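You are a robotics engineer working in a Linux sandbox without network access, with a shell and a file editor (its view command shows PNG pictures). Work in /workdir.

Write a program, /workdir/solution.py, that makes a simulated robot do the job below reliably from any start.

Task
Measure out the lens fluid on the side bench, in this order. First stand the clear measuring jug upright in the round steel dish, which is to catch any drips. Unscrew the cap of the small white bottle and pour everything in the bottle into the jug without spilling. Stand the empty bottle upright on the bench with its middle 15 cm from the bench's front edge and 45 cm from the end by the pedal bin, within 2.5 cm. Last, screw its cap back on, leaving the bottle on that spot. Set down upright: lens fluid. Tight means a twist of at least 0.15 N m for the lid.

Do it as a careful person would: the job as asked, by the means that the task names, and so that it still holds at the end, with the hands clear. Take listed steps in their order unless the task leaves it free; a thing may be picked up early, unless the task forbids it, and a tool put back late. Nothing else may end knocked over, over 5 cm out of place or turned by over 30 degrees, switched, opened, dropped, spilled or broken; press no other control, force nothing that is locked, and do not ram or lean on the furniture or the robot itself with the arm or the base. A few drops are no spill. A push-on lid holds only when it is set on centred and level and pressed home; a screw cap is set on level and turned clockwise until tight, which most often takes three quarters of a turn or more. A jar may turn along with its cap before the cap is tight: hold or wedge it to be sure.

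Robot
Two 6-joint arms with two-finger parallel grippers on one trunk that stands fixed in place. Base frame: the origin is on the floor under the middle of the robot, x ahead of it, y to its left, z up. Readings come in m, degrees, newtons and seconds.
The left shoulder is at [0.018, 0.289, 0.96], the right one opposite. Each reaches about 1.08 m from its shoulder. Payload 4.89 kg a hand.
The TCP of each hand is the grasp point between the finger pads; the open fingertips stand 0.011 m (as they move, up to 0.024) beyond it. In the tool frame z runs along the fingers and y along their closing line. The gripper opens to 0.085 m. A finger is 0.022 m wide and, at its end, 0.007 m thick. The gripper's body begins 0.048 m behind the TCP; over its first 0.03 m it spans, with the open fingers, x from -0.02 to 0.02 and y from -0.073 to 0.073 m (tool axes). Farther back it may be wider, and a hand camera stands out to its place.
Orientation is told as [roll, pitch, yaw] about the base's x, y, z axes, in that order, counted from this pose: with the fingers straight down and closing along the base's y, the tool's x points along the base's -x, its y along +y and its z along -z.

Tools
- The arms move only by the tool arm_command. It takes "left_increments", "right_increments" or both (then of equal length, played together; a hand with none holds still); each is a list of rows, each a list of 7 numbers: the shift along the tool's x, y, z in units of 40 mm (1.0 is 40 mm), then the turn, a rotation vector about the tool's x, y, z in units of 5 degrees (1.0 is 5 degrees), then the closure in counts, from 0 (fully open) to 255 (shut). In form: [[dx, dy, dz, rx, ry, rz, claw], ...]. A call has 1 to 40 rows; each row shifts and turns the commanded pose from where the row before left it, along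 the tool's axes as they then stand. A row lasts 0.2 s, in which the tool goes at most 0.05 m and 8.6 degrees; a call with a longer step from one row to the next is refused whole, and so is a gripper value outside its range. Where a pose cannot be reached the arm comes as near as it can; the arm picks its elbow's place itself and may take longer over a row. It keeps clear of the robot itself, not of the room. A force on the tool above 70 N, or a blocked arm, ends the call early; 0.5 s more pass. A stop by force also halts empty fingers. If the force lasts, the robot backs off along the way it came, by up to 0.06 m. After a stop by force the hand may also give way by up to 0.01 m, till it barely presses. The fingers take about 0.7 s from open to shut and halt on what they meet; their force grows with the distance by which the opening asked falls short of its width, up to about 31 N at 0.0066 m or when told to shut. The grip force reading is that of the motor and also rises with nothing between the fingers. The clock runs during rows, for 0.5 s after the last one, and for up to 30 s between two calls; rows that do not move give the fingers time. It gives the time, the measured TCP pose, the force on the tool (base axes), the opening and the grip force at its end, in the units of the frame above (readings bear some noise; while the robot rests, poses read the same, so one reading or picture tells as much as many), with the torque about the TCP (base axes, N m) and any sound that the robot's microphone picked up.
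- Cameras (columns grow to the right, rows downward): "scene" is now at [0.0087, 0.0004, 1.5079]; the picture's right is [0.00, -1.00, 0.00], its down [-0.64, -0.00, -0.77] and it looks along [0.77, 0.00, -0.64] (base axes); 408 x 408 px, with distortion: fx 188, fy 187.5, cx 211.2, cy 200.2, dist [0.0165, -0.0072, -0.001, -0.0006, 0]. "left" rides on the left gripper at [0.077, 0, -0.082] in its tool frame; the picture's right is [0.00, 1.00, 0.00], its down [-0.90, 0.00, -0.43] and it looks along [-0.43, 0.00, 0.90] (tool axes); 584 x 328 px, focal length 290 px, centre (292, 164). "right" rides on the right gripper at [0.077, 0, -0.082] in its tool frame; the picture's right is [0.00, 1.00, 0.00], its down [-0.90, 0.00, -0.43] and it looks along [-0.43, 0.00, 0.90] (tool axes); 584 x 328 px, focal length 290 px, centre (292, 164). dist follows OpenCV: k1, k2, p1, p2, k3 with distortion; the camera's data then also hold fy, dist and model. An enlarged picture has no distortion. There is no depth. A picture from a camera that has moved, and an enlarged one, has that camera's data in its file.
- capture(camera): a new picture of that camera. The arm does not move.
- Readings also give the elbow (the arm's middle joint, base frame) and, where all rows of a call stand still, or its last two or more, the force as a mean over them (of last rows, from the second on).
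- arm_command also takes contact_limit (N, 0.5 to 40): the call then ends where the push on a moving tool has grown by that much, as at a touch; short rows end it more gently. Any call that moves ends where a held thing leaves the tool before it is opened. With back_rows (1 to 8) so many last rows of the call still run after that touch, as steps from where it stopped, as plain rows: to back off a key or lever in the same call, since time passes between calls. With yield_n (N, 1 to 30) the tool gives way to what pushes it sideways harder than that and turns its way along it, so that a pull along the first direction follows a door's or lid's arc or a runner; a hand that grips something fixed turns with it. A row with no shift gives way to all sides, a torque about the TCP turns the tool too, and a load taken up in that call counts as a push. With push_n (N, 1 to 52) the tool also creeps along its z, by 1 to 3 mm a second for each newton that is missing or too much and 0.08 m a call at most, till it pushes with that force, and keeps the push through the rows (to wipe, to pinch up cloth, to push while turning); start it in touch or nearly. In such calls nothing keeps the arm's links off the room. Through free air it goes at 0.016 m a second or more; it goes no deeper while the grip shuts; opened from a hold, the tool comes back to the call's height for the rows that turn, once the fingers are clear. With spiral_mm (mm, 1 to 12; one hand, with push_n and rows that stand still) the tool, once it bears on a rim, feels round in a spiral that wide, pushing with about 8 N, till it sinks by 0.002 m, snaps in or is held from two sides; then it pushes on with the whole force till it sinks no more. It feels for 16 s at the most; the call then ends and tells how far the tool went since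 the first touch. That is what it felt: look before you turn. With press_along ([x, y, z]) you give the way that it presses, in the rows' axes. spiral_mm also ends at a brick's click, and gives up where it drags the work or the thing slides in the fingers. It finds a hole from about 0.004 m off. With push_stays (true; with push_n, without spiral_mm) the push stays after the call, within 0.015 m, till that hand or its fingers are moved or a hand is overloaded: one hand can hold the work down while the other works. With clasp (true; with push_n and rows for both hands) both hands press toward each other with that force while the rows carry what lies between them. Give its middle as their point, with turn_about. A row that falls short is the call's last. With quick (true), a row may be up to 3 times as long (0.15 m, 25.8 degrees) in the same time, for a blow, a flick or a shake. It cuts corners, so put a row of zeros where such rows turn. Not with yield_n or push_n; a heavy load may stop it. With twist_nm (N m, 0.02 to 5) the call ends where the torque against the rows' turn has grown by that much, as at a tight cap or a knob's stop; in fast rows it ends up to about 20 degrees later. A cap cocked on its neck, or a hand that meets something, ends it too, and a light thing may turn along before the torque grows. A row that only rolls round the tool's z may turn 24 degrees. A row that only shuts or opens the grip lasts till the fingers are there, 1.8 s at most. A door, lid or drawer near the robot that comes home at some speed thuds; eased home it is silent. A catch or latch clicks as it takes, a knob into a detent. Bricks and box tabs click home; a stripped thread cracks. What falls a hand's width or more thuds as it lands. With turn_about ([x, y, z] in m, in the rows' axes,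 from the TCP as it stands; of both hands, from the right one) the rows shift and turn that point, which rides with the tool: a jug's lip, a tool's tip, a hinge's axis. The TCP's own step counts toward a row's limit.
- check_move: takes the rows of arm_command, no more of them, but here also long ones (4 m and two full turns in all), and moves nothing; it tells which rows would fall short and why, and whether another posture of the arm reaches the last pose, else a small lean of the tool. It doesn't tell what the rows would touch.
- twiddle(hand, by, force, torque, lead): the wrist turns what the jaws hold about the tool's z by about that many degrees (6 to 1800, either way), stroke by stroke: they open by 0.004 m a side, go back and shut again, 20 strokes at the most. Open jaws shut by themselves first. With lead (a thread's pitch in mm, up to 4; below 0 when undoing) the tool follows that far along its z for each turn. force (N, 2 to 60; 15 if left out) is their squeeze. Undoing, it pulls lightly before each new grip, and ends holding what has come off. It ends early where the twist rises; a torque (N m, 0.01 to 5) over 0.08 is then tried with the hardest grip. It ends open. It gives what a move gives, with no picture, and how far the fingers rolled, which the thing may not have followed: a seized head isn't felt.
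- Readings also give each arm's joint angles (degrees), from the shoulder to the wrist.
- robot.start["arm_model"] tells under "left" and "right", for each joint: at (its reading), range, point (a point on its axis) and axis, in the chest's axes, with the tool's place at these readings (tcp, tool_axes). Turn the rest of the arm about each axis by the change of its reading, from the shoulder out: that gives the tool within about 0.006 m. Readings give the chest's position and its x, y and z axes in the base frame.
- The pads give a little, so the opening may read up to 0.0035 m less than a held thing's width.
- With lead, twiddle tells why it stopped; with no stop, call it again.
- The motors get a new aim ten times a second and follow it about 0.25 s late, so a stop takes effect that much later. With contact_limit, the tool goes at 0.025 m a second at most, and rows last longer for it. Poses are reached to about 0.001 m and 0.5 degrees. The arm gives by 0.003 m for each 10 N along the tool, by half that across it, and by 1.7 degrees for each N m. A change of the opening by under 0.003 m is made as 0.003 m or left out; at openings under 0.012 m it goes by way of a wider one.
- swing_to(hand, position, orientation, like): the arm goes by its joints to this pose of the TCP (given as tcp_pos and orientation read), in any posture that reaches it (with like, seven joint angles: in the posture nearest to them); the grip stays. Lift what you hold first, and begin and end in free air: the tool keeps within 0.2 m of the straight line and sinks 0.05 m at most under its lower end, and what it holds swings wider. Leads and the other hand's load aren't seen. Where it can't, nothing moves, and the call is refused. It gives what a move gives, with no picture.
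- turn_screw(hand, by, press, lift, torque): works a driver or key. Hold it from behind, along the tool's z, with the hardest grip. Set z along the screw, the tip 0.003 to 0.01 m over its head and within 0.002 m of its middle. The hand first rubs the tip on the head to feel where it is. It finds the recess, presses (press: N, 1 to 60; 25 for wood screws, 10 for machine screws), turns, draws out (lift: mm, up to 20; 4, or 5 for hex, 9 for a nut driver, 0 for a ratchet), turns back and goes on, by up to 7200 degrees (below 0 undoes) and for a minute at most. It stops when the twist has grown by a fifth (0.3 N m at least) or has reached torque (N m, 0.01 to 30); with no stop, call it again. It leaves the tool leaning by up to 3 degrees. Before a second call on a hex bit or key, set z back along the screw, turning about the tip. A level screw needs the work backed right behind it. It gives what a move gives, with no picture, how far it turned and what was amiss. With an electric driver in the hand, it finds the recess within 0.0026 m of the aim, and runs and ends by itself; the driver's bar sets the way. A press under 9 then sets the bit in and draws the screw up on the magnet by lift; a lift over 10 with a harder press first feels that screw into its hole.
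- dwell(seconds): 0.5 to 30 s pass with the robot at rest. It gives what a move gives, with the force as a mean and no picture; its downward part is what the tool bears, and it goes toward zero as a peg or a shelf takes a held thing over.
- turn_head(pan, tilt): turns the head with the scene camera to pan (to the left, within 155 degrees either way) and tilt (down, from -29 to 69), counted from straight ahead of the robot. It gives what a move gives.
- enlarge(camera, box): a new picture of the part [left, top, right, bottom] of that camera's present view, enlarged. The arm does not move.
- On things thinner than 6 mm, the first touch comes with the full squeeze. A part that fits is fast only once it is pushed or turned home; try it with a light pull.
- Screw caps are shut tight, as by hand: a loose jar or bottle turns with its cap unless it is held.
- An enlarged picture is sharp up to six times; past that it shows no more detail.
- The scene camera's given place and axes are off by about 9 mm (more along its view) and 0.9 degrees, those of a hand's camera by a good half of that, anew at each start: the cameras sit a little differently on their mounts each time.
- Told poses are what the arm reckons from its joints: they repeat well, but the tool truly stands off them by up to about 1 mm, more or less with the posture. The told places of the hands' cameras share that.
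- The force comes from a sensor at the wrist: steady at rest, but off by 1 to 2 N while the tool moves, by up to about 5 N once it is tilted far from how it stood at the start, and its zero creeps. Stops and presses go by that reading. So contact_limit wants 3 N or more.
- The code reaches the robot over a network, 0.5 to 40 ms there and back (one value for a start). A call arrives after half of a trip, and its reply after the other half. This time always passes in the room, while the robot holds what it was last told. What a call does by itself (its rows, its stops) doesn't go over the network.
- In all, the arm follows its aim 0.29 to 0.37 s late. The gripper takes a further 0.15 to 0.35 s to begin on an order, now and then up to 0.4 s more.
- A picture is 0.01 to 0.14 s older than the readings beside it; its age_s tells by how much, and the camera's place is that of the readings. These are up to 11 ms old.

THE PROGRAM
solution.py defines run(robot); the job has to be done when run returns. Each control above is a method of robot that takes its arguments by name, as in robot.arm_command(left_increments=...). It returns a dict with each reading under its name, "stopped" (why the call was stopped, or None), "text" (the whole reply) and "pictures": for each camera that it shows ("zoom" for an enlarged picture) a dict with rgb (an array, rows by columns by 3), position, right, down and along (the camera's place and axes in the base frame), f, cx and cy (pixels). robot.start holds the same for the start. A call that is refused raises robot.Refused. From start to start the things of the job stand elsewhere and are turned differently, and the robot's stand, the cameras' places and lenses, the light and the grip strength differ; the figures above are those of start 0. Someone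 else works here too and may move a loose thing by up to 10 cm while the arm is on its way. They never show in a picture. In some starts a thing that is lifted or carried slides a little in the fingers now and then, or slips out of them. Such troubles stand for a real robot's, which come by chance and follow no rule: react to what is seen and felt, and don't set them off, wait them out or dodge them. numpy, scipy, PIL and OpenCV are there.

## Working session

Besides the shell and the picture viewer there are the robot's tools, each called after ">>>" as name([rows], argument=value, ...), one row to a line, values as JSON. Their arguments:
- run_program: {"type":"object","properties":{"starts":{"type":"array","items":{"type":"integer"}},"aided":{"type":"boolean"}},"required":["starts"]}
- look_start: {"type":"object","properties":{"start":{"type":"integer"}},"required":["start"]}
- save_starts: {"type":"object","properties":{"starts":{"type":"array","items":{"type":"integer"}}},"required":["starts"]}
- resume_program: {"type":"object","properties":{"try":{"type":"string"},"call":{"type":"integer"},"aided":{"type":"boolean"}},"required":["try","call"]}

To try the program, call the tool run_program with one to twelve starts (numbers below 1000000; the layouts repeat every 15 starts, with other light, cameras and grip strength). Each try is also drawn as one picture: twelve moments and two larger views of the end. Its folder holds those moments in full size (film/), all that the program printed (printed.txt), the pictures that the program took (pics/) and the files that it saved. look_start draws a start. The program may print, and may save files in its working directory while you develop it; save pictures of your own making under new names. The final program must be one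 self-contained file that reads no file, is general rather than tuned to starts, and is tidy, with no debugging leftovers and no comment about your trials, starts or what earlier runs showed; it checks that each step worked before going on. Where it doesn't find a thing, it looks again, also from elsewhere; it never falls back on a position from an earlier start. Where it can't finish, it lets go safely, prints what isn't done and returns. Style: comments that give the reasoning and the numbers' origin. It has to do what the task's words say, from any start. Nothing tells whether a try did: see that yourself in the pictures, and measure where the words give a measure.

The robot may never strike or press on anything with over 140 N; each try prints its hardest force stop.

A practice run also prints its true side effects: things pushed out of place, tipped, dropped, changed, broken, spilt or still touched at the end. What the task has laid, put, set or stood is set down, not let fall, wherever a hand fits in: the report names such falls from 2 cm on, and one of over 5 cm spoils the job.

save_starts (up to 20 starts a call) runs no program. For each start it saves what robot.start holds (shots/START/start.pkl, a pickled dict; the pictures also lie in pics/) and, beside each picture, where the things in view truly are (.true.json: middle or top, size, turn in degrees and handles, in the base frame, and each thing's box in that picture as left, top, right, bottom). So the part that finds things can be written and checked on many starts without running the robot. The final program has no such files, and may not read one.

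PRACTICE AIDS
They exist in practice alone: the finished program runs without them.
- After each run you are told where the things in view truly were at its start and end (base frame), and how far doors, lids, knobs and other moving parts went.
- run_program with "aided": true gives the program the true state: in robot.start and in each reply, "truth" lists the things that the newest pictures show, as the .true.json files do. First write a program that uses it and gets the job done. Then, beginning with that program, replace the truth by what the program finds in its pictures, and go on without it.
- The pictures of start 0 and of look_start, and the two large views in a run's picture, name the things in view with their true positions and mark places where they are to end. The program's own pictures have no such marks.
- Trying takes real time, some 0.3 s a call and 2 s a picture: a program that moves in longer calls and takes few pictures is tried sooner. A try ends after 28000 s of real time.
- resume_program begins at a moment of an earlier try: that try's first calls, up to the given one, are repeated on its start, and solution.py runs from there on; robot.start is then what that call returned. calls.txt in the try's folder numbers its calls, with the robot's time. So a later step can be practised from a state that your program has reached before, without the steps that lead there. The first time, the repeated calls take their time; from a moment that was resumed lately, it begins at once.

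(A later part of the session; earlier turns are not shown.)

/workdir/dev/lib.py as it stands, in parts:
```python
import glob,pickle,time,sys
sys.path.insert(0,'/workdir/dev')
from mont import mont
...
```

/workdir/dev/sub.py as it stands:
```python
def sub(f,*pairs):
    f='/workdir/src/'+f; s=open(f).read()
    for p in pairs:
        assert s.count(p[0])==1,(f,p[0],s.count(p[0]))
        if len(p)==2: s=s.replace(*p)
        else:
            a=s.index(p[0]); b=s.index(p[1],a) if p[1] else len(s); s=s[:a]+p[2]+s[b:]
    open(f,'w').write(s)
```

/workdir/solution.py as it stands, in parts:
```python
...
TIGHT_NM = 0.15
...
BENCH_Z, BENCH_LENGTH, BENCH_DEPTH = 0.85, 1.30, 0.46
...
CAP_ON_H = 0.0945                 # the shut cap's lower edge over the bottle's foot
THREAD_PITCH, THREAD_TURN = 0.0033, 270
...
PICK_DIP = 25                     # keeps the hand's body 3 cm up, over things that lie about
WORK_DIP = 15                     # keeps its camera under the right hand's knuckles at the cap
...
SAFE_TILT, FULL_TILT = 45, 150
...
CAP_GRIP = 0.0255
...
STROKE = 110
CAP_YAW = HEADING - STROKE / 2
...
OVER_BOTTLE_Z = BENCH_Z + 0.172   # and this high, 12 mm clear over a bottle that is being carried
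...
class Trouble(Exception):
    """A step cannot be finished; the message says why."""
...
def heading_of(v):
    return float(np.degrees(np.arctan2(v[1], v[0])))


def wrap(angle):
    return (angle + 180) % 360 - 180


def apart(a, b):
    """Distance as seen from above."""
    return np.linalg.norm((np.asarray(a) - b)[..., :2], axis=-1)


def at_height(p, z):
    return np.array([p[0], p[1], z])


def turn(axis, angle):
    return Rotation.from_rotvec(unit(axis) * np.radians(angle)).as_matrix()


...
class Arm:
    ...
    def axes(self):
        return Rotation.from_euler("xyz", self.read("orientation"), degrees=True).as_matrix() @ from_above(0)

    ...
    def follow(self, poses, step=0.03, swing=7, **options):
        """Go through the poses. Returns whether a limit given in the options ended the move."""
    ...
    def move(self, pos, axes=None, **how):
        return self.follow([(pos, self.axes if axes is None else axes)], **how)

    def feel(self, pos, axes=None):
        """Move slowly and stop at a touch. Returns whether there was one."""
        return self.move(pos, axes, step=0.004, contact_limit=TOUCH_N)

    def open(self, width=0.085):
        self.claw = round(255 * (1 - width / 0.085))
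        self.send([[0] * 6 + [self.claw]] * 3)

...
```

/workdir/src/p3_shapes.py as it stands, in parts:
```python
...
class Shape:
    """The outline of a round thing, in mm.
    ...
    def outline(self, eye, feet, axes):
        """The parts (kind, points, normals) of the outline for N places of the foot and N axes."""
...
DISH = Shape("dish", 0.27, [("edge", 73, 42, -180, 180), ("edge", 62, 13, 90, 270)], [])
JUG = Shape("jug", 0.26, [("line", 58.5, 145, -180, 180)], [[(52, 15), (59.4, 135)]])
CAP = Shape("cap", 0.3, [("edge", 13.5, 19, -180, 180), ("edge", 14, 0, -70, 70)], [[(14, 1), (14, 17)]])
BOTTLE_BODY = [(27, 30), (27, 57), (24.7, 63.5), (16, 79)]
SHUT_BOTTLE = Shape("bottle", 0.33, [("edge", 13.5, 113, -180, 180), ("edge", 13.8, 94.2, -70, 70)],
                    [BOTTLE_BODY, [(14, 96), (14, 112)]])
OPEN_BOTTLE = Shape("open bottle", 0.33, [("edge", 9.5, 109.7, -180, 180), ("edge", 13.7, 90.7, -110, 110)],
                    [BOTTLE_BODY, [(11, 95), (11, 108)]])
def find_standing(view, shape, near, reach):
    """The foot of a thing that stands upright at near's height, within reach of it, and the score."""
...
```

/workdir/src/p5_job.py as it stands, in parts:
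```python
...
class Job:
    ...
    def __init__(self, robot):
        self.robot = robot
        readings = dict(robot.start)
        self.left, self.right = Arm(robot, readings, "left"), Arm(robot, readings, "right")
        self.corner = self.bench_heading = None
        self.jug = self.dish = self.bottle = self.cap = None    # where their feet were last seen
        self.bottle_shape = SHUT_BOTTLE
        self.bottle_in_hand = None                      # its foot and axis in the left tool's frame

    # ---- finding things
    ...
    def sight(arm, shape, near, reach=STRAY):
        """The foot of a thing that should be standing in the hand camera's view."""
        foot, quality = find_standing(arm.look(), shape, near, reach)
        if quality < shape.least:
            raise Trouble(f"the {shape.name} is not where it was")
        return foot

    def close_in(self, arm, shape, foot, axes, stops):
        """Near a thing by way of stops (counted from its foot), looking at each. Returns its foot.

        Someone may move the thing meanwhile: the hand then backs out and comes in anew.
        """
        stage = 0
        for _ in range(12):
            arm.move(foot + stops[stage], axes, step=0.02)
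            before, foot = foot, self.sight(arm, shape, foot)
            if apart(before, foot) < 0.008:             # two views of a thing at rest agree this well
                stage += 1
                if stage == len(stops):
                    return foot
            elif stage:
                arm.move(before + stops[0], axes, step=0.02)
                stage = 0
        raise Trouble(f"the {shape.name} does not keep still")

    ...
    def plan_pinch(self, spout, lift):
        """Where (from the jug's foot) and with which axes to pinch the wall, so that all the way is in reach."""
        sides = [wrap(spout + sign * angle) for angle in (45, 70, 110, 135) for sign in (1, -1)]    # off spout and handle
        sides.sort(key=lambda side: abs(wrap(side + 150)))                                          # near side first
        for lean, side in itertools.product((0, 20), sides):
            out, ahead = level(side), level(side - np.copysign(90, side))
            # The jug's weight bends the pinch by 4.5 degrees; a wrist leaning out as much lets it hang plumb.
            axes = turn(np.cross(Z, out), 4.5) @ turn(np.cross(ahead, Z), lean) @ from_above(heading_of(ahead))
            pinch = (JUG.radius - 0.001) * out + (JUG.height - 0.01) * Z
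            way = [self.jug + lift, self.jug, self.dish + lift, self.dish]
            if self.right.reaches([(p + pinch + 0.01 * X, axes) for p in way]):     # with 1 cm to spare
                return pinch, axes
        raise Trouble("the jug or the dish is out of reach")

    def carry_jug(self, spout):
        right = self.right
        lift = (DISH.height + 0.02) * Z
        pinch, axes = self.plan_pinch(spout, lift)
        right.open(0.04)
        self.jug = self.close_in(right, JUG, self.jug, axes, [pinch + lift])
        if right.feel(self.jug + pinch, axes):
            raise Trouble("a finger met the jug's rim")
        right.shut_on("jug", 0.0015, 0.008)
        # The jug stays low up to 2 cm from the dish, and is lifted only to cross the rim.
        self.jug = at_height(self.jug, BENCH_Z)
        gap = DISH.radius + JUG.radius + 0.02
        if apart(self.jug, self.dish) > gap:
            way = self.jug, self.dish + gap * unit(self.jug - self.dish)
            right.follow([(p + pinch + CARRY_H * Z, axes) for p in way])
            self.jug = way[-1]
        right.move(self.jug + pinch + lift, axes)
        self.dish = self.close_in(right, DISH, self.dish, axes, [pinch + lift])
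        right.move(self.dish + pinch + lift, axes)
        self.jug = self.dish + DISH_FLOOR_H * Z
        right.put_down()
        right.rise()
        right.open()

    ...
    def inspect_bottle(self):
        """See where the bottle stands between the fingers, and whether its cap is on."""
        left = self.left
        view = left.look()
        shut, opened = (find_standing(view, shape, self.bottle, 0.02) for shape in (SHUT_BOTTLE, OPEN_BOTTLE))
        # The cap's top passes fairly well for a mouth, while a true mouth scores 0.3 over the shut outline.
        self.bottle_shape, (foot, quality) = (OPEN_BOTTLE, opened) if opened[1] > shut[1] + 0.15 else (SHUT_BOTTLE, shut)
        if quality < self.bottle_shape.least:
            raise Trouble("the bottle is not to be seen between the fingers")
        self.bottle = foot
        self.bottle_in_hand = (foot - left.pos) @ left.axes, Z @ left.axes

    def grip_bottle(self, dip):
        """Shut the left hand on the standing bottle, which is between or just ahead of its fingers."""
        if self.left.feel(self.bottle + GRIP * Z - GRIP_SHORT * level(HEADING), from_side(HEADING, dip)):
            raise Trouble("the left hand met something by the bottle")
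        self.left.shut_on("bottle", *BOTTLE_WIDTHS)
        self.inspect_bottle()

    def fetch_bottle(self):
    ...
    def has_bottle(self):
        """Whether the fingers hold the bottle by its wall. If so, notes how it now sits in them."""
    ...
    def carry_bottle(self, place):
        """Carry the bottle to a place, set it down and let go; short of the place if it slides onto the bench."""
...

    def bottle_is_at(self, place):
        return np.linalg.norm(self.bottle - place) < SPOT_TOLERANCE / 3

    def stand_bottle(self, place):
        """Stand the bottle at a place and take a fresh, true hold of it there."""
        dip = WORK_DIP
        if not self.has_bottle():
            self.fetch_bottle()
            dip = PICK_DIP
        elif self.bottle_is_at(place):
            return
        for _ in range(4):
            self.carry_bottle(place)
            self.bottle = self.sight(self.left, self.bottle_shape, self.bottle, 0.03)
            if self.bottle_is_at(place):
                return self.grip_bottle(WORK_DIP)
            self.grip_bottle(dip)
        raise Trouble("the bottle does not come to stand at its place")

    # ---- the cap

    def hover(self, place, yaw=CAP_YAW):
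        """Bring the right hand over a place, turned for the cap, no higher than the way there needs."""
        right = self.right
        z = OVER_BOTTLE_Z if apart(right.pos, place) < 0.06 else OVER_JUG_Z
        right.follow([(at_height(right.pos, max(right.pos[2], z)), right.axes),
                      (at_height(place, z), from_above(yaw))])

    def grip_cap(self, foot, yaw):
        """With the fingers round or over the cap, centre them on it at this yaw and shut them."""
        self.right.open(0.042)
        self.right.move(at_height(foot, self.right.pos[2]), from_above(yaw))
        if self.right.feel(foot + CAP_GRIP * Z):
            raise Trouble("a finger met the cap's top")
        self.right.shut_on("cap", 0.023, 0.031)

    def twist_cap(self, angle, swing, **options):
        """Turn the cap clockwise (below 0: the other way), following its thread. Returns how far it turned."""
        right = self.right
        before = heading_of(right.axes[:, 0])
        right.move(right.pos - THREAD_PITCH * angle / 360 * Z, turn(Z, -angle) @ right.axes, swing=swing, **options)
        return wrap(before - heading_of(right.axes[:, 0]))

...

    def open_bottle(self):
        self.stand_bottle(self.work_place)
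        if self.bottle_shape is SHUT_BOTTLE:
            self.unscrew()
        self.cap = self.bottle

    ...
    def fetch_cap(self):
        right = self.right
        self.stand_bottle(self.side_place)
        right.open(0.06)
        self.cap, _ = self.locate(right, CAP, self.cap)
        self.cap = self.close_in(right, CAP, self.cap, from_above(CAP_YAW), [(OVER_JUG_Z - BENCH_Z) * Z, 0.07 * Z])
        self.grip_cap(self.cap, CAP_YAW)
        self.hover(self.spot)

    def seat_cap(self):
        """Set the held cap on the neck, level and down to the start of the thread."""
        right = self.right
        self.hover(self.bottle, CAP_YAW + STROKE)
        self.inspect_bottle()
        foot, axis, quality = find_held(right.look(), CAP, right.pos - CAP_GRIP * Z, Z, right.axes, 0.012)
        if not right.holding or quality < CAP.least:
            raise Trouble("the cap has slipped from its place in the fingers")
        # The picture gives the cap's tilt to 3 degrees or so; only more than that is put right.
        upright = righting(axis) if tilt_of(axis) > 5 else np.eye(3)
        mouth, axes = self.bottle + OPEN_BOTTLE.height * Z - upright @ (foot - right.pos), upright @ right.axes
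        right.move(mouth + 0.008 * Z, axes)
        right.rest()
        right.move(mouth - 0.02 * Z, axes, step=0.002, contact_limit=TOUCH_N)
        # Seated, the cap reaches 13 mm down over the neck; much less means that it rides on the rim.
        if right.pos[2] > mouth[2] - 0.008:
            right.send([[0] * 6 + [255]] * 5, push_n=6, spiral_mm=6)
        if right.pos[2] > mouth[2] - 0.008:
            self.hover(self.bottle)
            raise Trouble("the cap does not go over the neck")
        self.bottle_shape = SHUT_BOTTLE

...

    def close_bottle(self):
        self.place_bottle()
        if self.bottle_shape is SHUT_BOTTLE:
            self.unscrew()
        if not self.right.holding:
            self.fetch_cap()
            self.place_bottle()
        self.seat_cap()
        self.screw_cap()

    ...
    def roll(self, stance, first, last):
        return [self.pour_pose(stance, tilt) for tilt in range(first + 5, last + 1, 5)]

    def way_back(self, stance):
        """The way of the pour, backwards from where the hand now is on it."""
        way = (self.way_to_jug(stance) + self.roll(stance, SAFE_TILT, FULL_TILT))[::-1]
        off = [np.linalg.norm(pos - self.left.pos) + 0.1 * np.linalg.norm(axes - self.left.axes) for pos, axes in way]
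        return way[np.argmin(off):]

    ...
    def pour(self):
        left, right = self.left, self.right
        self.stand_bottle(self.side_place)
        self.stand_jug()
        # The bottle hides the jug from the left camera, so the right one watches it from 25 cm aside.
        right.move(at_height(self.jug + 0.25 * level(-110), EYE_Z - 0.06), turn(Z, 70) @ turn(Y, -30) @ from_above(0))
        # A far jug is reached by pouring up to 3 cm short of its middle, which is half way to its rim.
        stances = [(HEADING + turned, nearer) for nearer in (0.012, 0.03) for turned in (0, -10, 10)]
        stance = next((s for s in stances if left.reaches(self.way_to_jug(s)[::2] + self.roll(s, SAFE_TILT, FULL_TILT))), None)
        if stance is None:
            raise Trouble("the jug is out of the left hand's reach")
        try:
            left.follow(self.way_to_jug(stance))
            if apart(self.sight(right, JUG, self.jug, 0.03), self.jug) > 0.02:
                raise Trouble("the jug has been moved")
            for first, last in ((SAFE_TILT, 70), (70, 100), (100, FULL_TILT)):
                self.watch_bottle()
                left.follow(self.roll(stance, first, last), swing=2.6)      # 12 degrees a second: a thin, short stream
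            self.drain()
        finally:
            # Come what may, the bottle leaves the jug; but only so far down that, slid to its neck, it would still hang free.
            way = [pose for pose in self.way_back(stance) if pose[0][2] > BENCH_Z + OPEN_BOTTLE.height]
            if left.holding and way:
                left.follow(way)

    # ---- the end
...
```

View /workdir/v/a.png

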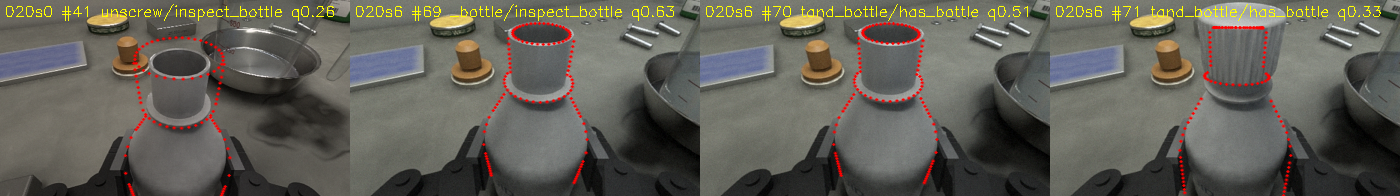

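```bash
cd /workdir && cat > /tmp/e.py <<'E'
import sys; sys.path.insert(0,'/workdir/dev')
from sub import sub
sub('p3_shapes.py',('Shape("cap", 0.3,','Shape("cap", 0.5,'))
sub('p5_job.py',
 ("        self.bottle_shape = SHUT_BOTTLE\n        self.bottle_in_hand = None ","        self.bottle_shape = SHUT_BOTTLE\n        self.screwed = THREAD_TURN                      # how far the cap is down its thread\n        self.bottle_in_hand = None "),
 ("        for _ in range(12):\n            arm.move(foot","        for _ in range(4 * len(stops)):\n            arm.move(foot"),
 ("            pinch = (JUG.radius - 0.001) * out + (JUG.height - 0.01) * Z\n","            # Pinched this deep, a jug that slides down onto the dish's rim is still kept from toppling.\n            pinch = (JUG.radius - 0.0015) * out + (JUG.height - 0.022) * Z\n"),
 ("        lift = (DISH.height + 0.02) * Z\n","        lift = (DISH.height + 0.018) * Z\n"),
 ("self.jug = self.close_in(right, JUG, self.jug, axes, [pinch + lift])","self.jug = self.close_in(right, JUG, self.jug, axes, [at_height(pinch, JUG.height + 0.05)])"),
 ("        # The jug stays low up to 2 cm","        self.dish = self.close_in(","        right.move(at_height(self.jug, BENCH_Z) + pinch + lift, axes)\n"),
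 ("        shut, opened = (find_standing(view, shape, self.bottle, 0.02) for shape in (SHUT_BOTTLE, OPEN_BOTTLE))","        self.bottle_in_hand = (foot - left.pos) @ left.axes, Z",
'''        near = at_height(self.bottle, BENCH_Z)
        (shut, as_shut), (opened, as_open) = (find_standing(view, s, near, 0.02) for s in (SHUT_BOTTLE, OPEN_BOTTLE))
        if max(as_shut, as_open) < SHUT_BOTTLE.least:
            left.open()
            raise Trouble("the bottle is not to be seen between the fingers")
        # The cap's top passes fairly well for a mouth, while a true mouth scores 0.3 over the shut outline.
        foot, self.bottle_shape = (opened, OPEN_BOTTLE) if as_open > as_shut + 0.15 else (shut, SHUT_BOTTLE)
        self.bottle = foot
'''),
 ("    def bottle_is_at(self","    # ---- the cap",
'''    def stand_bottle(self, place):
        """Stand the bottle at a place and take a fresh, true hold of it there."""
        left, dip = self.left, WORK_DIP
        if left.holding and np.linalg.norm(left.pos + left.axes @ self.bottle_in_hand[0] - place) < 0.01:
            self.inspect_bottle()
            return
        if not self.has_bottle():
            self.fetch_bottle()
            dip = PICK_DIP
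        for _ in range(4):
            self.carry_bottle(place)
            self.bottle = self.sight(left, self.bottle_shape, self.bottle, 0.03)
            if apart(self.bottle, place) < 0.007:
                self.grip_bottle(WORK_DIP)
                return
            self.grip_bottle(dip)
        raise Trouble("the bottle does not come to stand at its place")

'''),
 ("    def twist_cap(self","    def open_bottle",
'''    def on_thread(self, place):
        """The foot of the cap on a bottle that stands at this place."""
        return at_height(place, BENCH_Z + CAP_ON_H + THREAD_PITCH * max(THREAD_TURN - self.screwed, 0) / 360)

    def twist_cap(self, angle, swing, **options):
        """Turn the cap clockwise (below 0: the other way) along its thread. Returns whether the torque ended that."""
        right = self.right
        before = heading_of(right.axes[:, 0])
        right.move(right.pos - THREAD_PITCH * angle / 360 * Z, turn(Z, -angle) @ right.axes, swing=swing, **options)
        self.screwed = max(self.screwed + wrap(before - heading_of(right.axes[:, 0])), 0)
        return "torque" in (right.readings["stopped"] or "")

    def unscrew(self):
        """Take the cap off the bottle, which the left hand holds still."""
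        right = self.right
        right.open(0.06)
        self.hover(self.bottle)
        cap = self.sight(right, CAP, self.on_thread(self.bottle), 0.01)
        for _ in range(8):
            self.grip_cap(self.on_thread(cap), CAP_YAW)
            # Once the thread should have run out, a light pull tells whether it has.
            if not self.screwed and not right.feel(at_height(right.pos, OVER_BOTTLE_Z)):
                break
            self.twist_cap(-STROKE, 8)
        self.inspect_bottle()
        if self.bottle_shape is SHUT_BOTTLE:
            right.open(0.06)
            raise Trouble("the cap does not come off")

'''),
 ("        self.grip_cap(self.cap, CAP_YAW)\n        self.hover(self.spot)\n",
'''        self.grip_cap(self.cap, CAP_YAW)
        # Sideways while low, then straight up: a cap that falls straight lands flat and does not roll away.
        if apart(self.cap, self.spot) < 0.06:
            right.follow([(p + (CAP_GRIP + 0.008) * Z, right.axes) for p in (self.cap, self.spot)])
        self.hover(self.spot)
'''),
 ("quality < CAP.least:","quality < CAP.least / 2:      # the pads hide half its outline"),
 ("        self.bottle_shape = SHUT_BOTTLE\n\n    def screw_cap","    def close_bottle",
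'''        self.screwed = 0

    def screw_cap(self):
        """Turn the seated cap down till it is tight, and let go of it."""
        right = self.right
        for _ in range(5):
            # Briskly till the twist rises, then slowly on: only the cap's seat takes twice the twist asked for.
            tight = self.twist_cap(STROKE, 6, twist_nm=TIGHT_NM) and self.twist_cap(35, 1.5, twist_nm=2 * TIGHT_NM)
            if tight:
                break
            self.grip_cap(self.on_thread(right.pos), CAP_YAW + STROKE)
        right.open(0.06)
        self.hover(self.bottle)
        self.inspect_bottle()
        # A cocked cap jams early, well short of the thread's three quarters of a turn.
        if not tight or self.screwed < 0.75 * THREAD_TURN or self.bottle_shape is OPEN_BOTTLE:
            raise Trouble("the cap did not run down its thread and tighten")

'''),
 ("self.roll(stance, SAFE_TILT, FULL_TILT))[::-1]","self.roll(stance, SAFE_TILT, FULL_TILT)[2::3])[::-1]"),
 ("                left.follow(way)\n","                left.follow(way, swing=8)\n"),
)
E
python /tmp/e.py; cat > dev/f1.py <<'E'
_FAULTS={0:[('open_bottle/unscrew','right',1,.6,'cap')],
6:[('seat_cap/hover','right',1,.4,'cap')],
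5:[('fetch_cap/hover','right',1,.8,'cap')],
}
E
./mk.sh dev; cat dev/faults.py dev/f1.py >> solution.py
```

```text
1035 solution.py
```

>>> run_program(starts=[0,5,6,103,11,12,17,24], aided=true)

```text
start 0: the program ran to its end; ended at 471 s after 386 calls; force stops 0; side effects: none; picture: runs/021_start0/film.png
truly, at the start (base frame, m): measuring jug middle [0.685, -0.37, 0.922], turned 180.0 degrees; steel parts dish middle [0.818, -0.135, 0.871], turned -79.0 degrees; lens fluid bottle middle [0.625, 0.095, 0.905], turned 119.0 degrees; side bench top [0.82, -0.2, 0.85], turned -180.0 degrees; lid middle [0.625, 0.095, 0.954], turned 119.0 degrees
truly, at the end (base frame, m): measuring jug middle [0.804, -0.135, 0.936], turned -178.0 degrees; steel parts dish middle [0.818, -0.135, 0.871], turned -79.0 degrees; lens fluid bottle middle [0.736, 0.001, 0.905], turned 116.0 degrees; side bench top [0.82, -0.2, 0.85], turned -180.0 degrees; lid middle [0.736, 0.001, 0.954], turned 48.0 degrees; clamp bar middle [0.75, 0.2, 0.858], turned -100.0 degrees; felt wax applicator middle [0.9, 0.02, 0.874], turned -180.0 degrees; wire brush middle [0.76, 0.36, 0.87], turned -172.0 degrees
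truly, parts that move: degreaser spray trigger turns from 0 (shut) to 20 (open) degrees: -0 at the start, -0 to -0 on the way, -0 at the end
DROP open_bottle/unscrew 0.6 cap [0.714, 0.038, 0.957] y95.0 t0
Trouble (unscrew the cap): DROP: the held thing left the tool
Done.

start 5: the program ran to its end; ended at 589 s after 456 calls; force stops 0; side effects: none; picture: runs/021_start5/film.png
truly, at the start (base frame, m): measuring jug middle [0.685, -0.37, 0.922], turned 180.0 degrees; steel parts dish middle [0.69, -0.162, 0.871], turned 160.0 degrees; lens fluid bottle middle [0.642, 0.249, 0.905], turned 169.0 degrees; side bench top [0.82, -0.2, 0.85], turned 180.0 degrees
truly, at the end (base frame, m): measuring jug middle [0.678, -0.163, 0.936], turned 179.0 degrees; steel parts dish middle [0.69, -0.162, 0.871], turned 160.0 degrees; lens fluid bottle middle [0.659, 0.15, 0.905], turned 170.0 degrees; side bench top [0.82, -0.2, 0.85], turned 180.0 degrees; clamp bar middle [0.75, 0.2, 0.858], turned -100.0 degrees; wire brush middle [0.76, 0.36, 0.87], turned -172.0 degrees; lid middle [0.8, -0.034, 0.859], turned -13.0 degrees; felt wax applicator middle [0.9, 0.02, 0.874], turned 180.0 degrees; cover plate middle [0.98, 0.15, 0.854], turned -90.0 degrees
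truly, parts that move: degreaser spray trigger turns from 0 (shut) to 20 (open) degrees: -0 at the start, -0 to -0 on the way, -0 at the end
DROP fetch_cap/hover 0.8 cap [0.8, -0.034, 0.859] y-13.0 t180
Trouble (pick the cap up): DROP: the held thing left the tool
Trouble (pick the cap up): the cap is not where it was
Trouble (screw the cap on): the cap does not go over the neck
Trouble (screw the cap on): the cap does not go over the neck
Trouble (screw the cap on): the cap does not go over the neck
NOT DONE: screw the cap on; leave jug and bottle in place, with the hands clear

start 6: the program ran to its end; ended at 486 s after 422 calls; force stops 0; side effects: none; picture: runs/021_start6/film.png
truly, at the start (base frame, m): measuring jug middle [0.685, -0.37, 0.922], turned 180.0 degrees; steel parts dish middle [0.716, -0.174, 0.871], turned 33.0 degrees; lens fluid bottle middle [0.707, -0.014, 0.905], turned 163.0 degrees; side bench top [0.82, -0.2, 0.85], turned -180.0 degrees; lid middle [0.707, -0.014, 0.954], turned 163.0 degrees
truly, at the end (base frame, m): measuring jug middle [0.704, -0.177, 0.936], turned 180.0 degrees; steel parts dish middle [0.716, -0.174, 0.871], turned 33.0 degrees; lens fluid bottle middle [0.66, 0.16, 0.905], turned 168.0 degrees; side bench top [0.82, -0.2, 0.85], turned -180.0 degrees; clamp bar middle [0.75, 0.2, 0.858], turned -100.0 degrees; wire brush middle [0.76, 0.36, 0.87], turned -172.0 degrees; felt wax applicator middle [0.9, 0.02, 0.874], turned -180.0 degrees; cover plate middle [0.98, 0.15, 0.854], turned -90.0 degrees
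truly, parts that move: degreaser spray trigger turns from 0 (shut) to 20 (open) degrees: -0 at the start, -0 to -0 on the way, -0 at the end
DROP seat_cap/hover 0.4 cap [0.94, -0.087, 0.859] y-173.0 t0
Trouble (screw the cap on): DROP: the held thing left the tool
Trouble (screw the cap on): the right hand cannot reach [ 0.95 -0.09  1.05]
Trouble (screw the cap on): the right hand cannot reach [ 0.95 -0.09  1.05]
NOT DONE: screw the cap on; leave jug and bottle in place, with the hands clear

start 103: the program ran to its end; ended at 423 s after 347 calls; force stops 0; side effects: none; picture: runs/021_start103/film.png
truly, at the start (base frame, m): measuring jug middle [0.635, -0.37, 0.922], turned 180.0 degrees; steel parts dish middle [0.635, -0.161, 0.871], turned -28.0 degrees; lens fluid bottle middle [0.565, 0.066, 0.905], turned -9.0 degrees; side bench top [0.77, -0.2, 0.85], turned 180.0 degrees; lid middle [0.565, 0.066, 0.954], turned -9.0 degrees
truly, at the end (base frame, m): measuring jug middle [0.62, -0.163, 0.936], turned -179.0 degrees; steel parts dish middle [0.635, -0.161, 0.871], turned -28.0 degrees; lens fluid bottle middle [0.692, -0.001, 0.905], turned -11.0 degrees; side bench top [0.77, -0.2, 0.85], turned 180.0 degrees; lid middle [0.692, -0.001, 0.954], turned 167.0 degrees; clamp bar middle [0.7, 0.2, 0.858], turned -100.0 degrees; felt wax applicator middle [0.85, 0.02, 0.874], turned 180.0 degrees; wire brush middle [0.71, 0.36, 0.87], turned -172.0 degrees
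truly, parts that move: degreaser spray trigger turns from 0 (shut) to 20 (open) degrees: -0 at the start, -0 to -0 on the way, -0 at the end
Done.

start 11: the program ran to its end; ended at 160 s after 195 calls; force stops 0; side effects: jug tipped; picture: runs/021_start11/film.png
truly, at the start (base frame, m): measuring jug middle [0.685, -0.37, 0.922], turned 180.0 degrees; steel parts dish middle [0.663, -0.171, 0.871], turned -82.0 degrees; lens fluid bottle middle [0.648, 0.26, 0.905], turned -22.0 degrees; side bench top [0.82, -0.2, 0.85], turned -180.0 degrees; lid middle [0.648, 0.26, 0.954], turned -22.0 degrees
truly, at the end (base frame, m): measuring jug middle [0.669, -0.427, 0.898], turned 130.0 degrees; steel parts dish middle [0.663, -0.171, 0.871], turned -82.0 degrees; lens fluid bottle middle [0.648, 0.26, 0.905], turned -22.0 degrees; side bench top [0.82, -0.2, 0.85], turned -180.0 degrees; lid middle [0.648, 0.26, 0.954], turned -22.0 degrees
truly, parts that move: degreaser spray trigger turns from 0 (shut) to 20 (open) degrees: -0 at the start, -0 to -0 on the way, -0 at the end
Trouble (stand the jug in the dish): stopped in row 6 (right hand): the held thing left the tool; the commanded pose is now the measured one
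Trouble (stand the jug in the dish): the jug is not to be seen standing on the bench
Trouble (stand the jug in the dish): the jug is not to be seen standing on the bench
NOT DONE: stand the jug in the dish; unscrew the cap; lay the cap down; pour the fluid into the jug; pick the cap up; stand the bottle on its spot; screw the cap on; leave jug and bottle in place, with the hands clear

start 12: the program ran to its end; ended at 479 s after 383 calls; force stops 0; side effects: none; picture: runs/021_start12/film.png
truly, at the start (base frame, m): measuring jug middle [0.685, -0.37, 0.922], turned 180.0 degrees; steel parts dish middle [0.773, -0.133, 0.871], turned -85.0 degrees; lens fluid bottle middle [0.787, 0.018, 0.905], turned 176.0 degrees; side bench top [0.82, -0.2, 0.85], turned 180.0 degrees
truly, at the end (base frame, m): measuring jug middle [0.757, -0.134, 0.936], turned -178.0 degrees; steel parts dish middle [0.773, -0.133, 0.871], turned -85.0 degrees; lens fluid bottle middle [0.736, 0.004, 0.905], turned 169.0 degrees; side bench top [0.82, -0.2, 0.85], turned 180.0 degrees; lid middle [0.736, 0.004, 0.954], turned -12.0 degrees; clamp bar middle [0.75, 0.2, 0.858], turned -100.0 degrees; felt wax applicator middle [0.9, 0.02, 0.874], turned 180.0 degrees; wire brush middle [0.76, 0.36, 0.87], turned -172.0 degrees; cover plate middle [0.98, 0.15, 0.854], turned -90.0 degrees
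truly, parts that move: degreaser spray trigger turns from 0 (shut) to 20 (open) degrees: -0 at the start, -0 to -0 on the way, -0 at the end
Trouble (lay the cap down): the bottle has slipped from its place in the fingers
Done.

start 17: the program ran to its end; ended at 447 s after 358 calls; force stops 0; side effects: none; picture: runs/021_start17/film.png
truly, at the start (base frame, m): measuring jug middle [0.672, -0.35, 0.922], turned -2.0 degrees; steel parts dish middle [0.881, -0.115, 0.871], turned 74.0 degrees; lens fluid bottle middle [0.846, 0.236, 0.905], turned 128.0 degrees; side bench top [0.82, -0.2, 0.85], turned 180.0 degrees
truly, at the end (base frame, m): measuring jug middle [0.898, -0.118, 0.936], turned -4.0 degrees; steel parts dish middle [0.881, -0.115, 0.871], turned 74.0 degrees; lens fluid bottle middle [0.738, -0.004, 0.905], turned 139.0 degrees; side bench top [0.82, -0.2, 0.85], turned 180.0 degrees; lid middle [0.738, -0.004, 0.954], turned -61.0 degrees; clamp bar middle [0.75, 0.2, 0.858], turned -100.0 degrees; felt wax applicator middle [0.9, 0.02, 0.874], turned 180.0 degrees; wire brush middle [0.76, 0.36, 0.87], turned -172.0 degrees; cover plate middle [0.98, 0.15, 0.854], turned -90.0 degrees
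truly, parts that move: degreaser spray trigger turns from 0 (shut) to 20 (open) degrees: -0 at the start, -0 to -0 on the way, -0 at the end
Done.

start 24: the program ran to its end; ended at 454 s after 372 calls; force stops 0; side effects: none; picture: runs/021_start24/film.png
truly, at the start (base frame, m): measuring jug middle [0.729, -0.378, 0.922], turned 9.0 degrees; steel parts dish middle [0.84, -0.14, 0.871], turned 84.0 degrees; lens fluid bottle middle [0.75, 0.055, 0.905], turned -24.0 degrees; side bench top [0.82, -0.2, 0.85], turned -180.0 degrees
truly, at the end (base frame, m): measuring jug middle [0.854, -0.14, 0.936], turned 5.0 degrees; steel parts dish middle [0.84, -0.14, 0.871], turned 84.0 degrees; lens fluid bottle middle [0.74, 0.003, 0.905], turned -24.0 degrees; side bench top [0.82, -0.2, 0.85], turned -180.0 degrees; lid middle [0.74, 0.003, 0.954], turned 150.0 degrees; clamp bar middle [0.75, 0.2, 0.858], turned -100.0 degrees; felt wax applicator middle [0.9, 0.02, 0.874], turned -180.0 degrees; wire brush middle [0.76, 0.36, 0.87], turned -172.0 degrees
truly, parts that move: degreaser spray trigger turns from 0 (shut) to 20 (open) degrees: -0 at the start, -0 to -0 on the way, -0 at the end
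Trouble (stand the jug in the dish): stopped in row 5 (right hand): the held thing left the tool; the commanded pose is now the measured one
Done.
```

```bash
cd /workdir && ls && cat mk.sh && wc -l src/* && cat src/p1_head.py src/p2*.py
```

```text
dev
mk.sh
pics
runs
shots
solution.py
src
src_v1
start0
v
#!/bin/bash
cd /workdir; cat src/p*.py > solution.py; [ "$1" = dev ] && cat dev/hook.py >> solution.py; python -c "import ast;ast.parse(open('solution.py').read())"; wc -l solution.py
  108 src/p1_head.py
  121 src/p2_vision.py
  120 src/p3_shapes.py
  119 src/p4_arm.py
  512 src/p5_job.py
  980 total
"""Measure out the lens fluid: jug into the dish, uncap, pour, stand the bottle, cap it.

The right hand works from above (the jug by its rim, the cap); the left hand holds the
bottle from the side. Things are found by laying their known outlines over the edges in a
picture, first with the scene camera and then, closely, with the camera of the hand at work.
Lengths are in m, angles in degrees, forces in N; places are in the base frame.
"""
import contextlib
import itertools

import cv2
import numpy as np
from scipy.spatial.transform import Rotation

X, Y, Z = np.eye(3)

# The task's own figures.
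SPOT_FROM_FRONT, SPOT_FROM_END, SPOT_TOLERANCE = 0.15, 0.45, 0.025
TIGHT_NM = 0.15

# Sizes of the furniture and the things (their outlines follow further down).
BENCH_Z, BENCH_LENGTH, BENCH_DEPTH = 0.85, 1.30, 0.46
JUG_SPOUT_R, JUG_HANDLE_R = 0.07, 0.10
DISH_FLOOR_H = 0.014
CAP_ON_H = 0.0945                 # the shut cap's lower edge over the bottle's foot
THREAD_PITCH, THREAD_TURN = 0.0033, 270

# How the left hand holds the bottle.
HEADING = -25                     # the way the left arm points when it reaches for mid bench
PICK_DIP = 25                     # keeps the hand's body 3 cm up, over things that lie about
WORK_DIP = 15                     # keeps its camera under the right hand's knuckles at the cap
GRIP = 0.045                      # the pads' height: on the straight wall, near the centre of mass
BOTTLE_WIDTHS = 0.047, 0.058      # the opening at a true hold: 54 mm, less what the pads give
GRIP_SHORT = 0.004                # at the bottle's width the pads' middle is this far past the TCP

# Up to the first tilt even a bottle filled to the neck keeps its fluid; past 126 its shoulder holds none back.
SAFE_TILT, FULL_TILT = 45, 150

# The right hand's TCP over the cap's lower edge: the fingertips, 23.5 mm on, then just miss the collar.
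CAP_GRIP = 0.0255
# A stroke at the cap runs between these yaws, so that no knuckle swings past the left hand's camera.
STROKE = 110
CAP_YAW = HEADING - STROKE / 2

EYE_Z = BENCH_Z + 0.34            # a hand whose camera is this high is clear of all on the bench
OVER_JUG_Z = BENCH_Z + 0.20       # a TCP this high carries the cap 15 mm clear over the jug in the dish
OVER_BOTTLE_Z = BENCH_Z + 0.172   # and this high, 12 mm clear over a bottle that is being carried
CARRY_H = 0.025                   # clears the flat things that lie about; a fall from here does no harm
TOUCH_N = 4                       # just over the force sensor's error in motion
STRAY = 0.13                      # how far to search round a thing's last place: 10 cm moved, 3 cm misjudged


class Trouble(Exception):
    """A step cannot be finished; the message says why."""


# ---------------------------------------------------------------- geometry

def unit(v):
    return v / np.linalg.norm(v, axis=-1, keepdims=True)


def level(heading):
    """The level unit vector(s) with this heading (0 is ahead, 90 is left)."""
    a = np.radians(heading)
    return np.stack([np.cos(a), np.sin(a), 0 * a], -1)


def heading_of(v):
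    return float(np.degrees(np.arctan2(v[1], v[0])))


def wrap(angle):
    return (angle + 180) % 360 - 180


def apart(a, b):
    """Distance as seen from above."""
    return np.linalg.norm((np.asarray(a) - b)[..., :2], axis=-1)


def at_height(p, z):
    return np.array([p[0], p[1], z])


def turn(axis, angle):
    return Rotation.from_rotvec(unit(axis) * np.radians(angle)).as_matrix()


def tilt_of(axis):
    return float(np.degrees(np.arccos(np.clip(axis[2], -1, 1))))


def righting(axis):
    """The smallest rotation that stands this axis upright."""
    return turn(np.cross(axis, Z) + 1e-12 * X, tilt_of(axis))


def from_above(yaw):
    """Tool axes (as columns) with the fingers down; the camera is then at heading yaw + 180."""
    return turn(Z, yaw) @ np.diag([-1.0, 1.0, -1.0])


def from_side(heading, dip):
    """Tool axes with the fingers along a heading, dipped below level, the camera on top."""
    return turn(Z, heading) @ turn(Y, dip) @ np.column_stack([Z, -Y, X])


# ---------------------------------------------------------------- pictures

class View:
    """A picture with its pinhole camera; axes holds right, down and along as columns."""

    def __init__(self, picture, eye=None, axes=None):
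        self.picture = picture
        self.eye = np.array(picture["position"]) if eye is None else eye
        self.axes = np.column_stack([picture[k] for k in ("right", "down", "along")]) if axes is None else axes
        # In log brightness an edge has the same strength in any light; 16 tames the grain in the dark.
        self.tone = np.log(picture["rgb"].astype(np.float32) + 16)
        self.fields = {}

    def project(self, points):
        d = (points - self.eye) @ self.axes
        centre = [self.picture["cx"], self.picture["cy"]]
        return (self.picture["f"] * d[..., :2] / np.maximum(d[..., 2:], 1e-3) + centre).astype(np.float32)

    def sample(self, image, points):
        """The image's values where an M x N array of points shows; 0 outside the picture."""
        return cv2.remap(image, np.clip(self.project(points), -9, 9999), None, cv2.INTER_LINEAR)

    def trace(self, kind):
        """Per pixel, how clearly (0..1) an "edge" or a thin bright "line" runs there, and which way.

        The way is coded as the doubled angle of the normal, so that both sides count alike.
        """
        tone = cv2.GaussianBlur(self.tone, (0, 0), 1.1)
        if kind == "edge":
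            dv, du = np.gradient(tone, axis=(0, 1))
            way = ((du + 1j * dv) ** 2).mean(2)
            size = np.sqrt(abs(way))
        else:
            dv, du = np.gradient(tone.mean(2))
            (dvv, duv), duu = np.gradient(dv), np.gradient(du, axis=1)
            way = dvv - duu - 2j * duv
            size = np.maximum(np.minimum(abs(way), -1.5 * (duu + dvv)), 0)
        # Most pixels show no edge, so the median is the grain; 2.5 times that counts half.
        grain = 2.5 * np.median(size[size > 0])
        # Only the crest of an edge counts in full, however strong the edge is.
        crest = size / (cv2.dilate(size, np.ones((3, 3))) + 1e-9)
        way = way / (abs(way) + 1e-12) * crest ** 2 * size ** 2 / (size ** 2 + grain ** 2)
        return np.dstack([way.real, way.imag]).astype(np.float32)

    def field(self, kind, blur):
        """The trace, smeared over so many pixels that a roughly placed outline still feels it."""
        if (kind, blur) not in self.fields:
            self.fields[kind, blur] = cv2.GaussianBlur(self.field(kind, 0), (0, 0), blur) if blur else self.trace(kind)
        return self.fields[kind, blur]

    def support(self, points, normals, kind, blur):
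        """How well (0..1) the picture bears out each point of an outline.

        A normal is that of the plane through the eye which touches the outline at the point.
        """
        seen = self.sample(self.field(kind, blur), points)
        u, v = normals @ self.axes[:, 0], normals @ self.axes[:, 1]
        size = np.hypot(seen[..., 0], seen[..., 1]) + 1e-9
        agree = (seen[..., 0] * (u * u - v * v) + seen[..., 1] * 2 * u * v) / (size * (u * u + v * v + 1e-18))
        return size * np.maximum(agree, 0) ** 4       # an edge 16 degrees askew counts half


def best_of(matches):
    """Of matches that each end in their score, the best."""
    return max(matches, key=lambda match: match[-1])


def climb(score, start, spread, blurs):
    """Raise score(candidates, blur) by drawing candidates round the best ones so far, coarse to fine."""
    random = np.random.default_rng(0)
    best, shape = np.array(start, float), np.diag(np.square(spread))
    for blur in blurs:
        for _ in range(5):
            drawn = random.multivariate_normal(best, shape, 60 * len(best))
            drawn[0] = best
            scores = score(drawn, blur)
            good = drawn[np.argsort(-scores)[:len(drawn) // 8]]
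            best, shape = good[0], 0.85 * np.cov(good.T) + 0.15 * shape
    return best, float(scores.max())


def search(score, ranges, blurs, tries=8):
    """The best candidate and its score: a grid over the (low, high, step) ranges, then climbs from its peaks."""
    steps = np.array([step for _, _, step in ranges])
    grid = np.array(list(itertools.product(*[np.arange(low, high + step / 2, step) for low, high, step in ranges])))
    scores = np.concatenate([score(part, blurs[0]) for part in np.array_split(grid, len(grid) // 2000 + 1)])
    found = []
    while len(found) < tries and scores.max() > -1:
        peak = grid[scores.argmax()]
        found.append(climb(score, peak, 0.6 * steps, blurs))
        scores[(abs(grid - peak) < 2.5 * steps).all(1)] = -1
    return best_of(found)


def find_mount(picture, width):
    """Where a hand camera truly sits in its tool's frame, from how it sees the open finger pads.

    The told mount is some 5 mm off each way, while the cap fits its neck only within 1 mm.
    Returns the eye, the camera's axes and the score.
    """
    told_eye = np.array([0.077, 0, -0.082])
    told_axes = np.array([[0, 1, 0], [-0.9028, 0, -0.4301], [-0.4301, 0, 0.9028]]).T
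    view = View(picture, told_eye, told_axes)
    # The straight edges of a pad (22 mm wide, 7 thick, its tip 11 past the TCP, corners rounded):
    # their ends in mm (x, y from the pad's face, z) and how many points to try on each.
    edges = [((-6, 0, 11), (6, 0, 11), 8), ((-10.2, 0, 7), (-10.2, 0, -16), 10),
             ((10.2, 2.1, 8), (10.2, 2.1, -24), 8), ((10.2, 7.3, 8), (10.2, 7.3, -24), 10),
             ((10.2, 0.5, 9.3), (10.2, 6.5, 9.3), 8), ((10.2, 2.5, -25.6), (10.2, 6.5, -25.6), 5)]
    points = np.concatenate([np.linspace(a, b, n) for a, b, n in edges]) / 1000 + Y * width / 2
    runs = np.concatenate([np.tile(np.subtract(b, a), (n, 1)) for a, b, n in edges])
    points, runs = np.r_[points, points * [1, -1, 1]], np.r_[runs, runs * [1, -1, 1]]

    def score(drawn, blur):
        back = Rotation.from_rotvec(-drawn[:, 3:] * told_axes[:, 2]).as_matrix().transpose(0, 2, 1)
        rays = (points - told_eye - drawn[:, None, :3]) @ back
        return view.support(told_eye + rays, np.cross(rays, runs @ back), "edge", blur).mean(1)

    best, quality = search(score, [(-0.02, 0.02, 0.002), (-0.012, 0.012, 0.0015), (-0.026, 0.026, 0.002), (0, 0, 0.015)], (2.5, 1, 0))
    return told_eye + best[:3], turn(told_axes[:, 2], np.degrees(best[3])) @ told_axes, quality
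```

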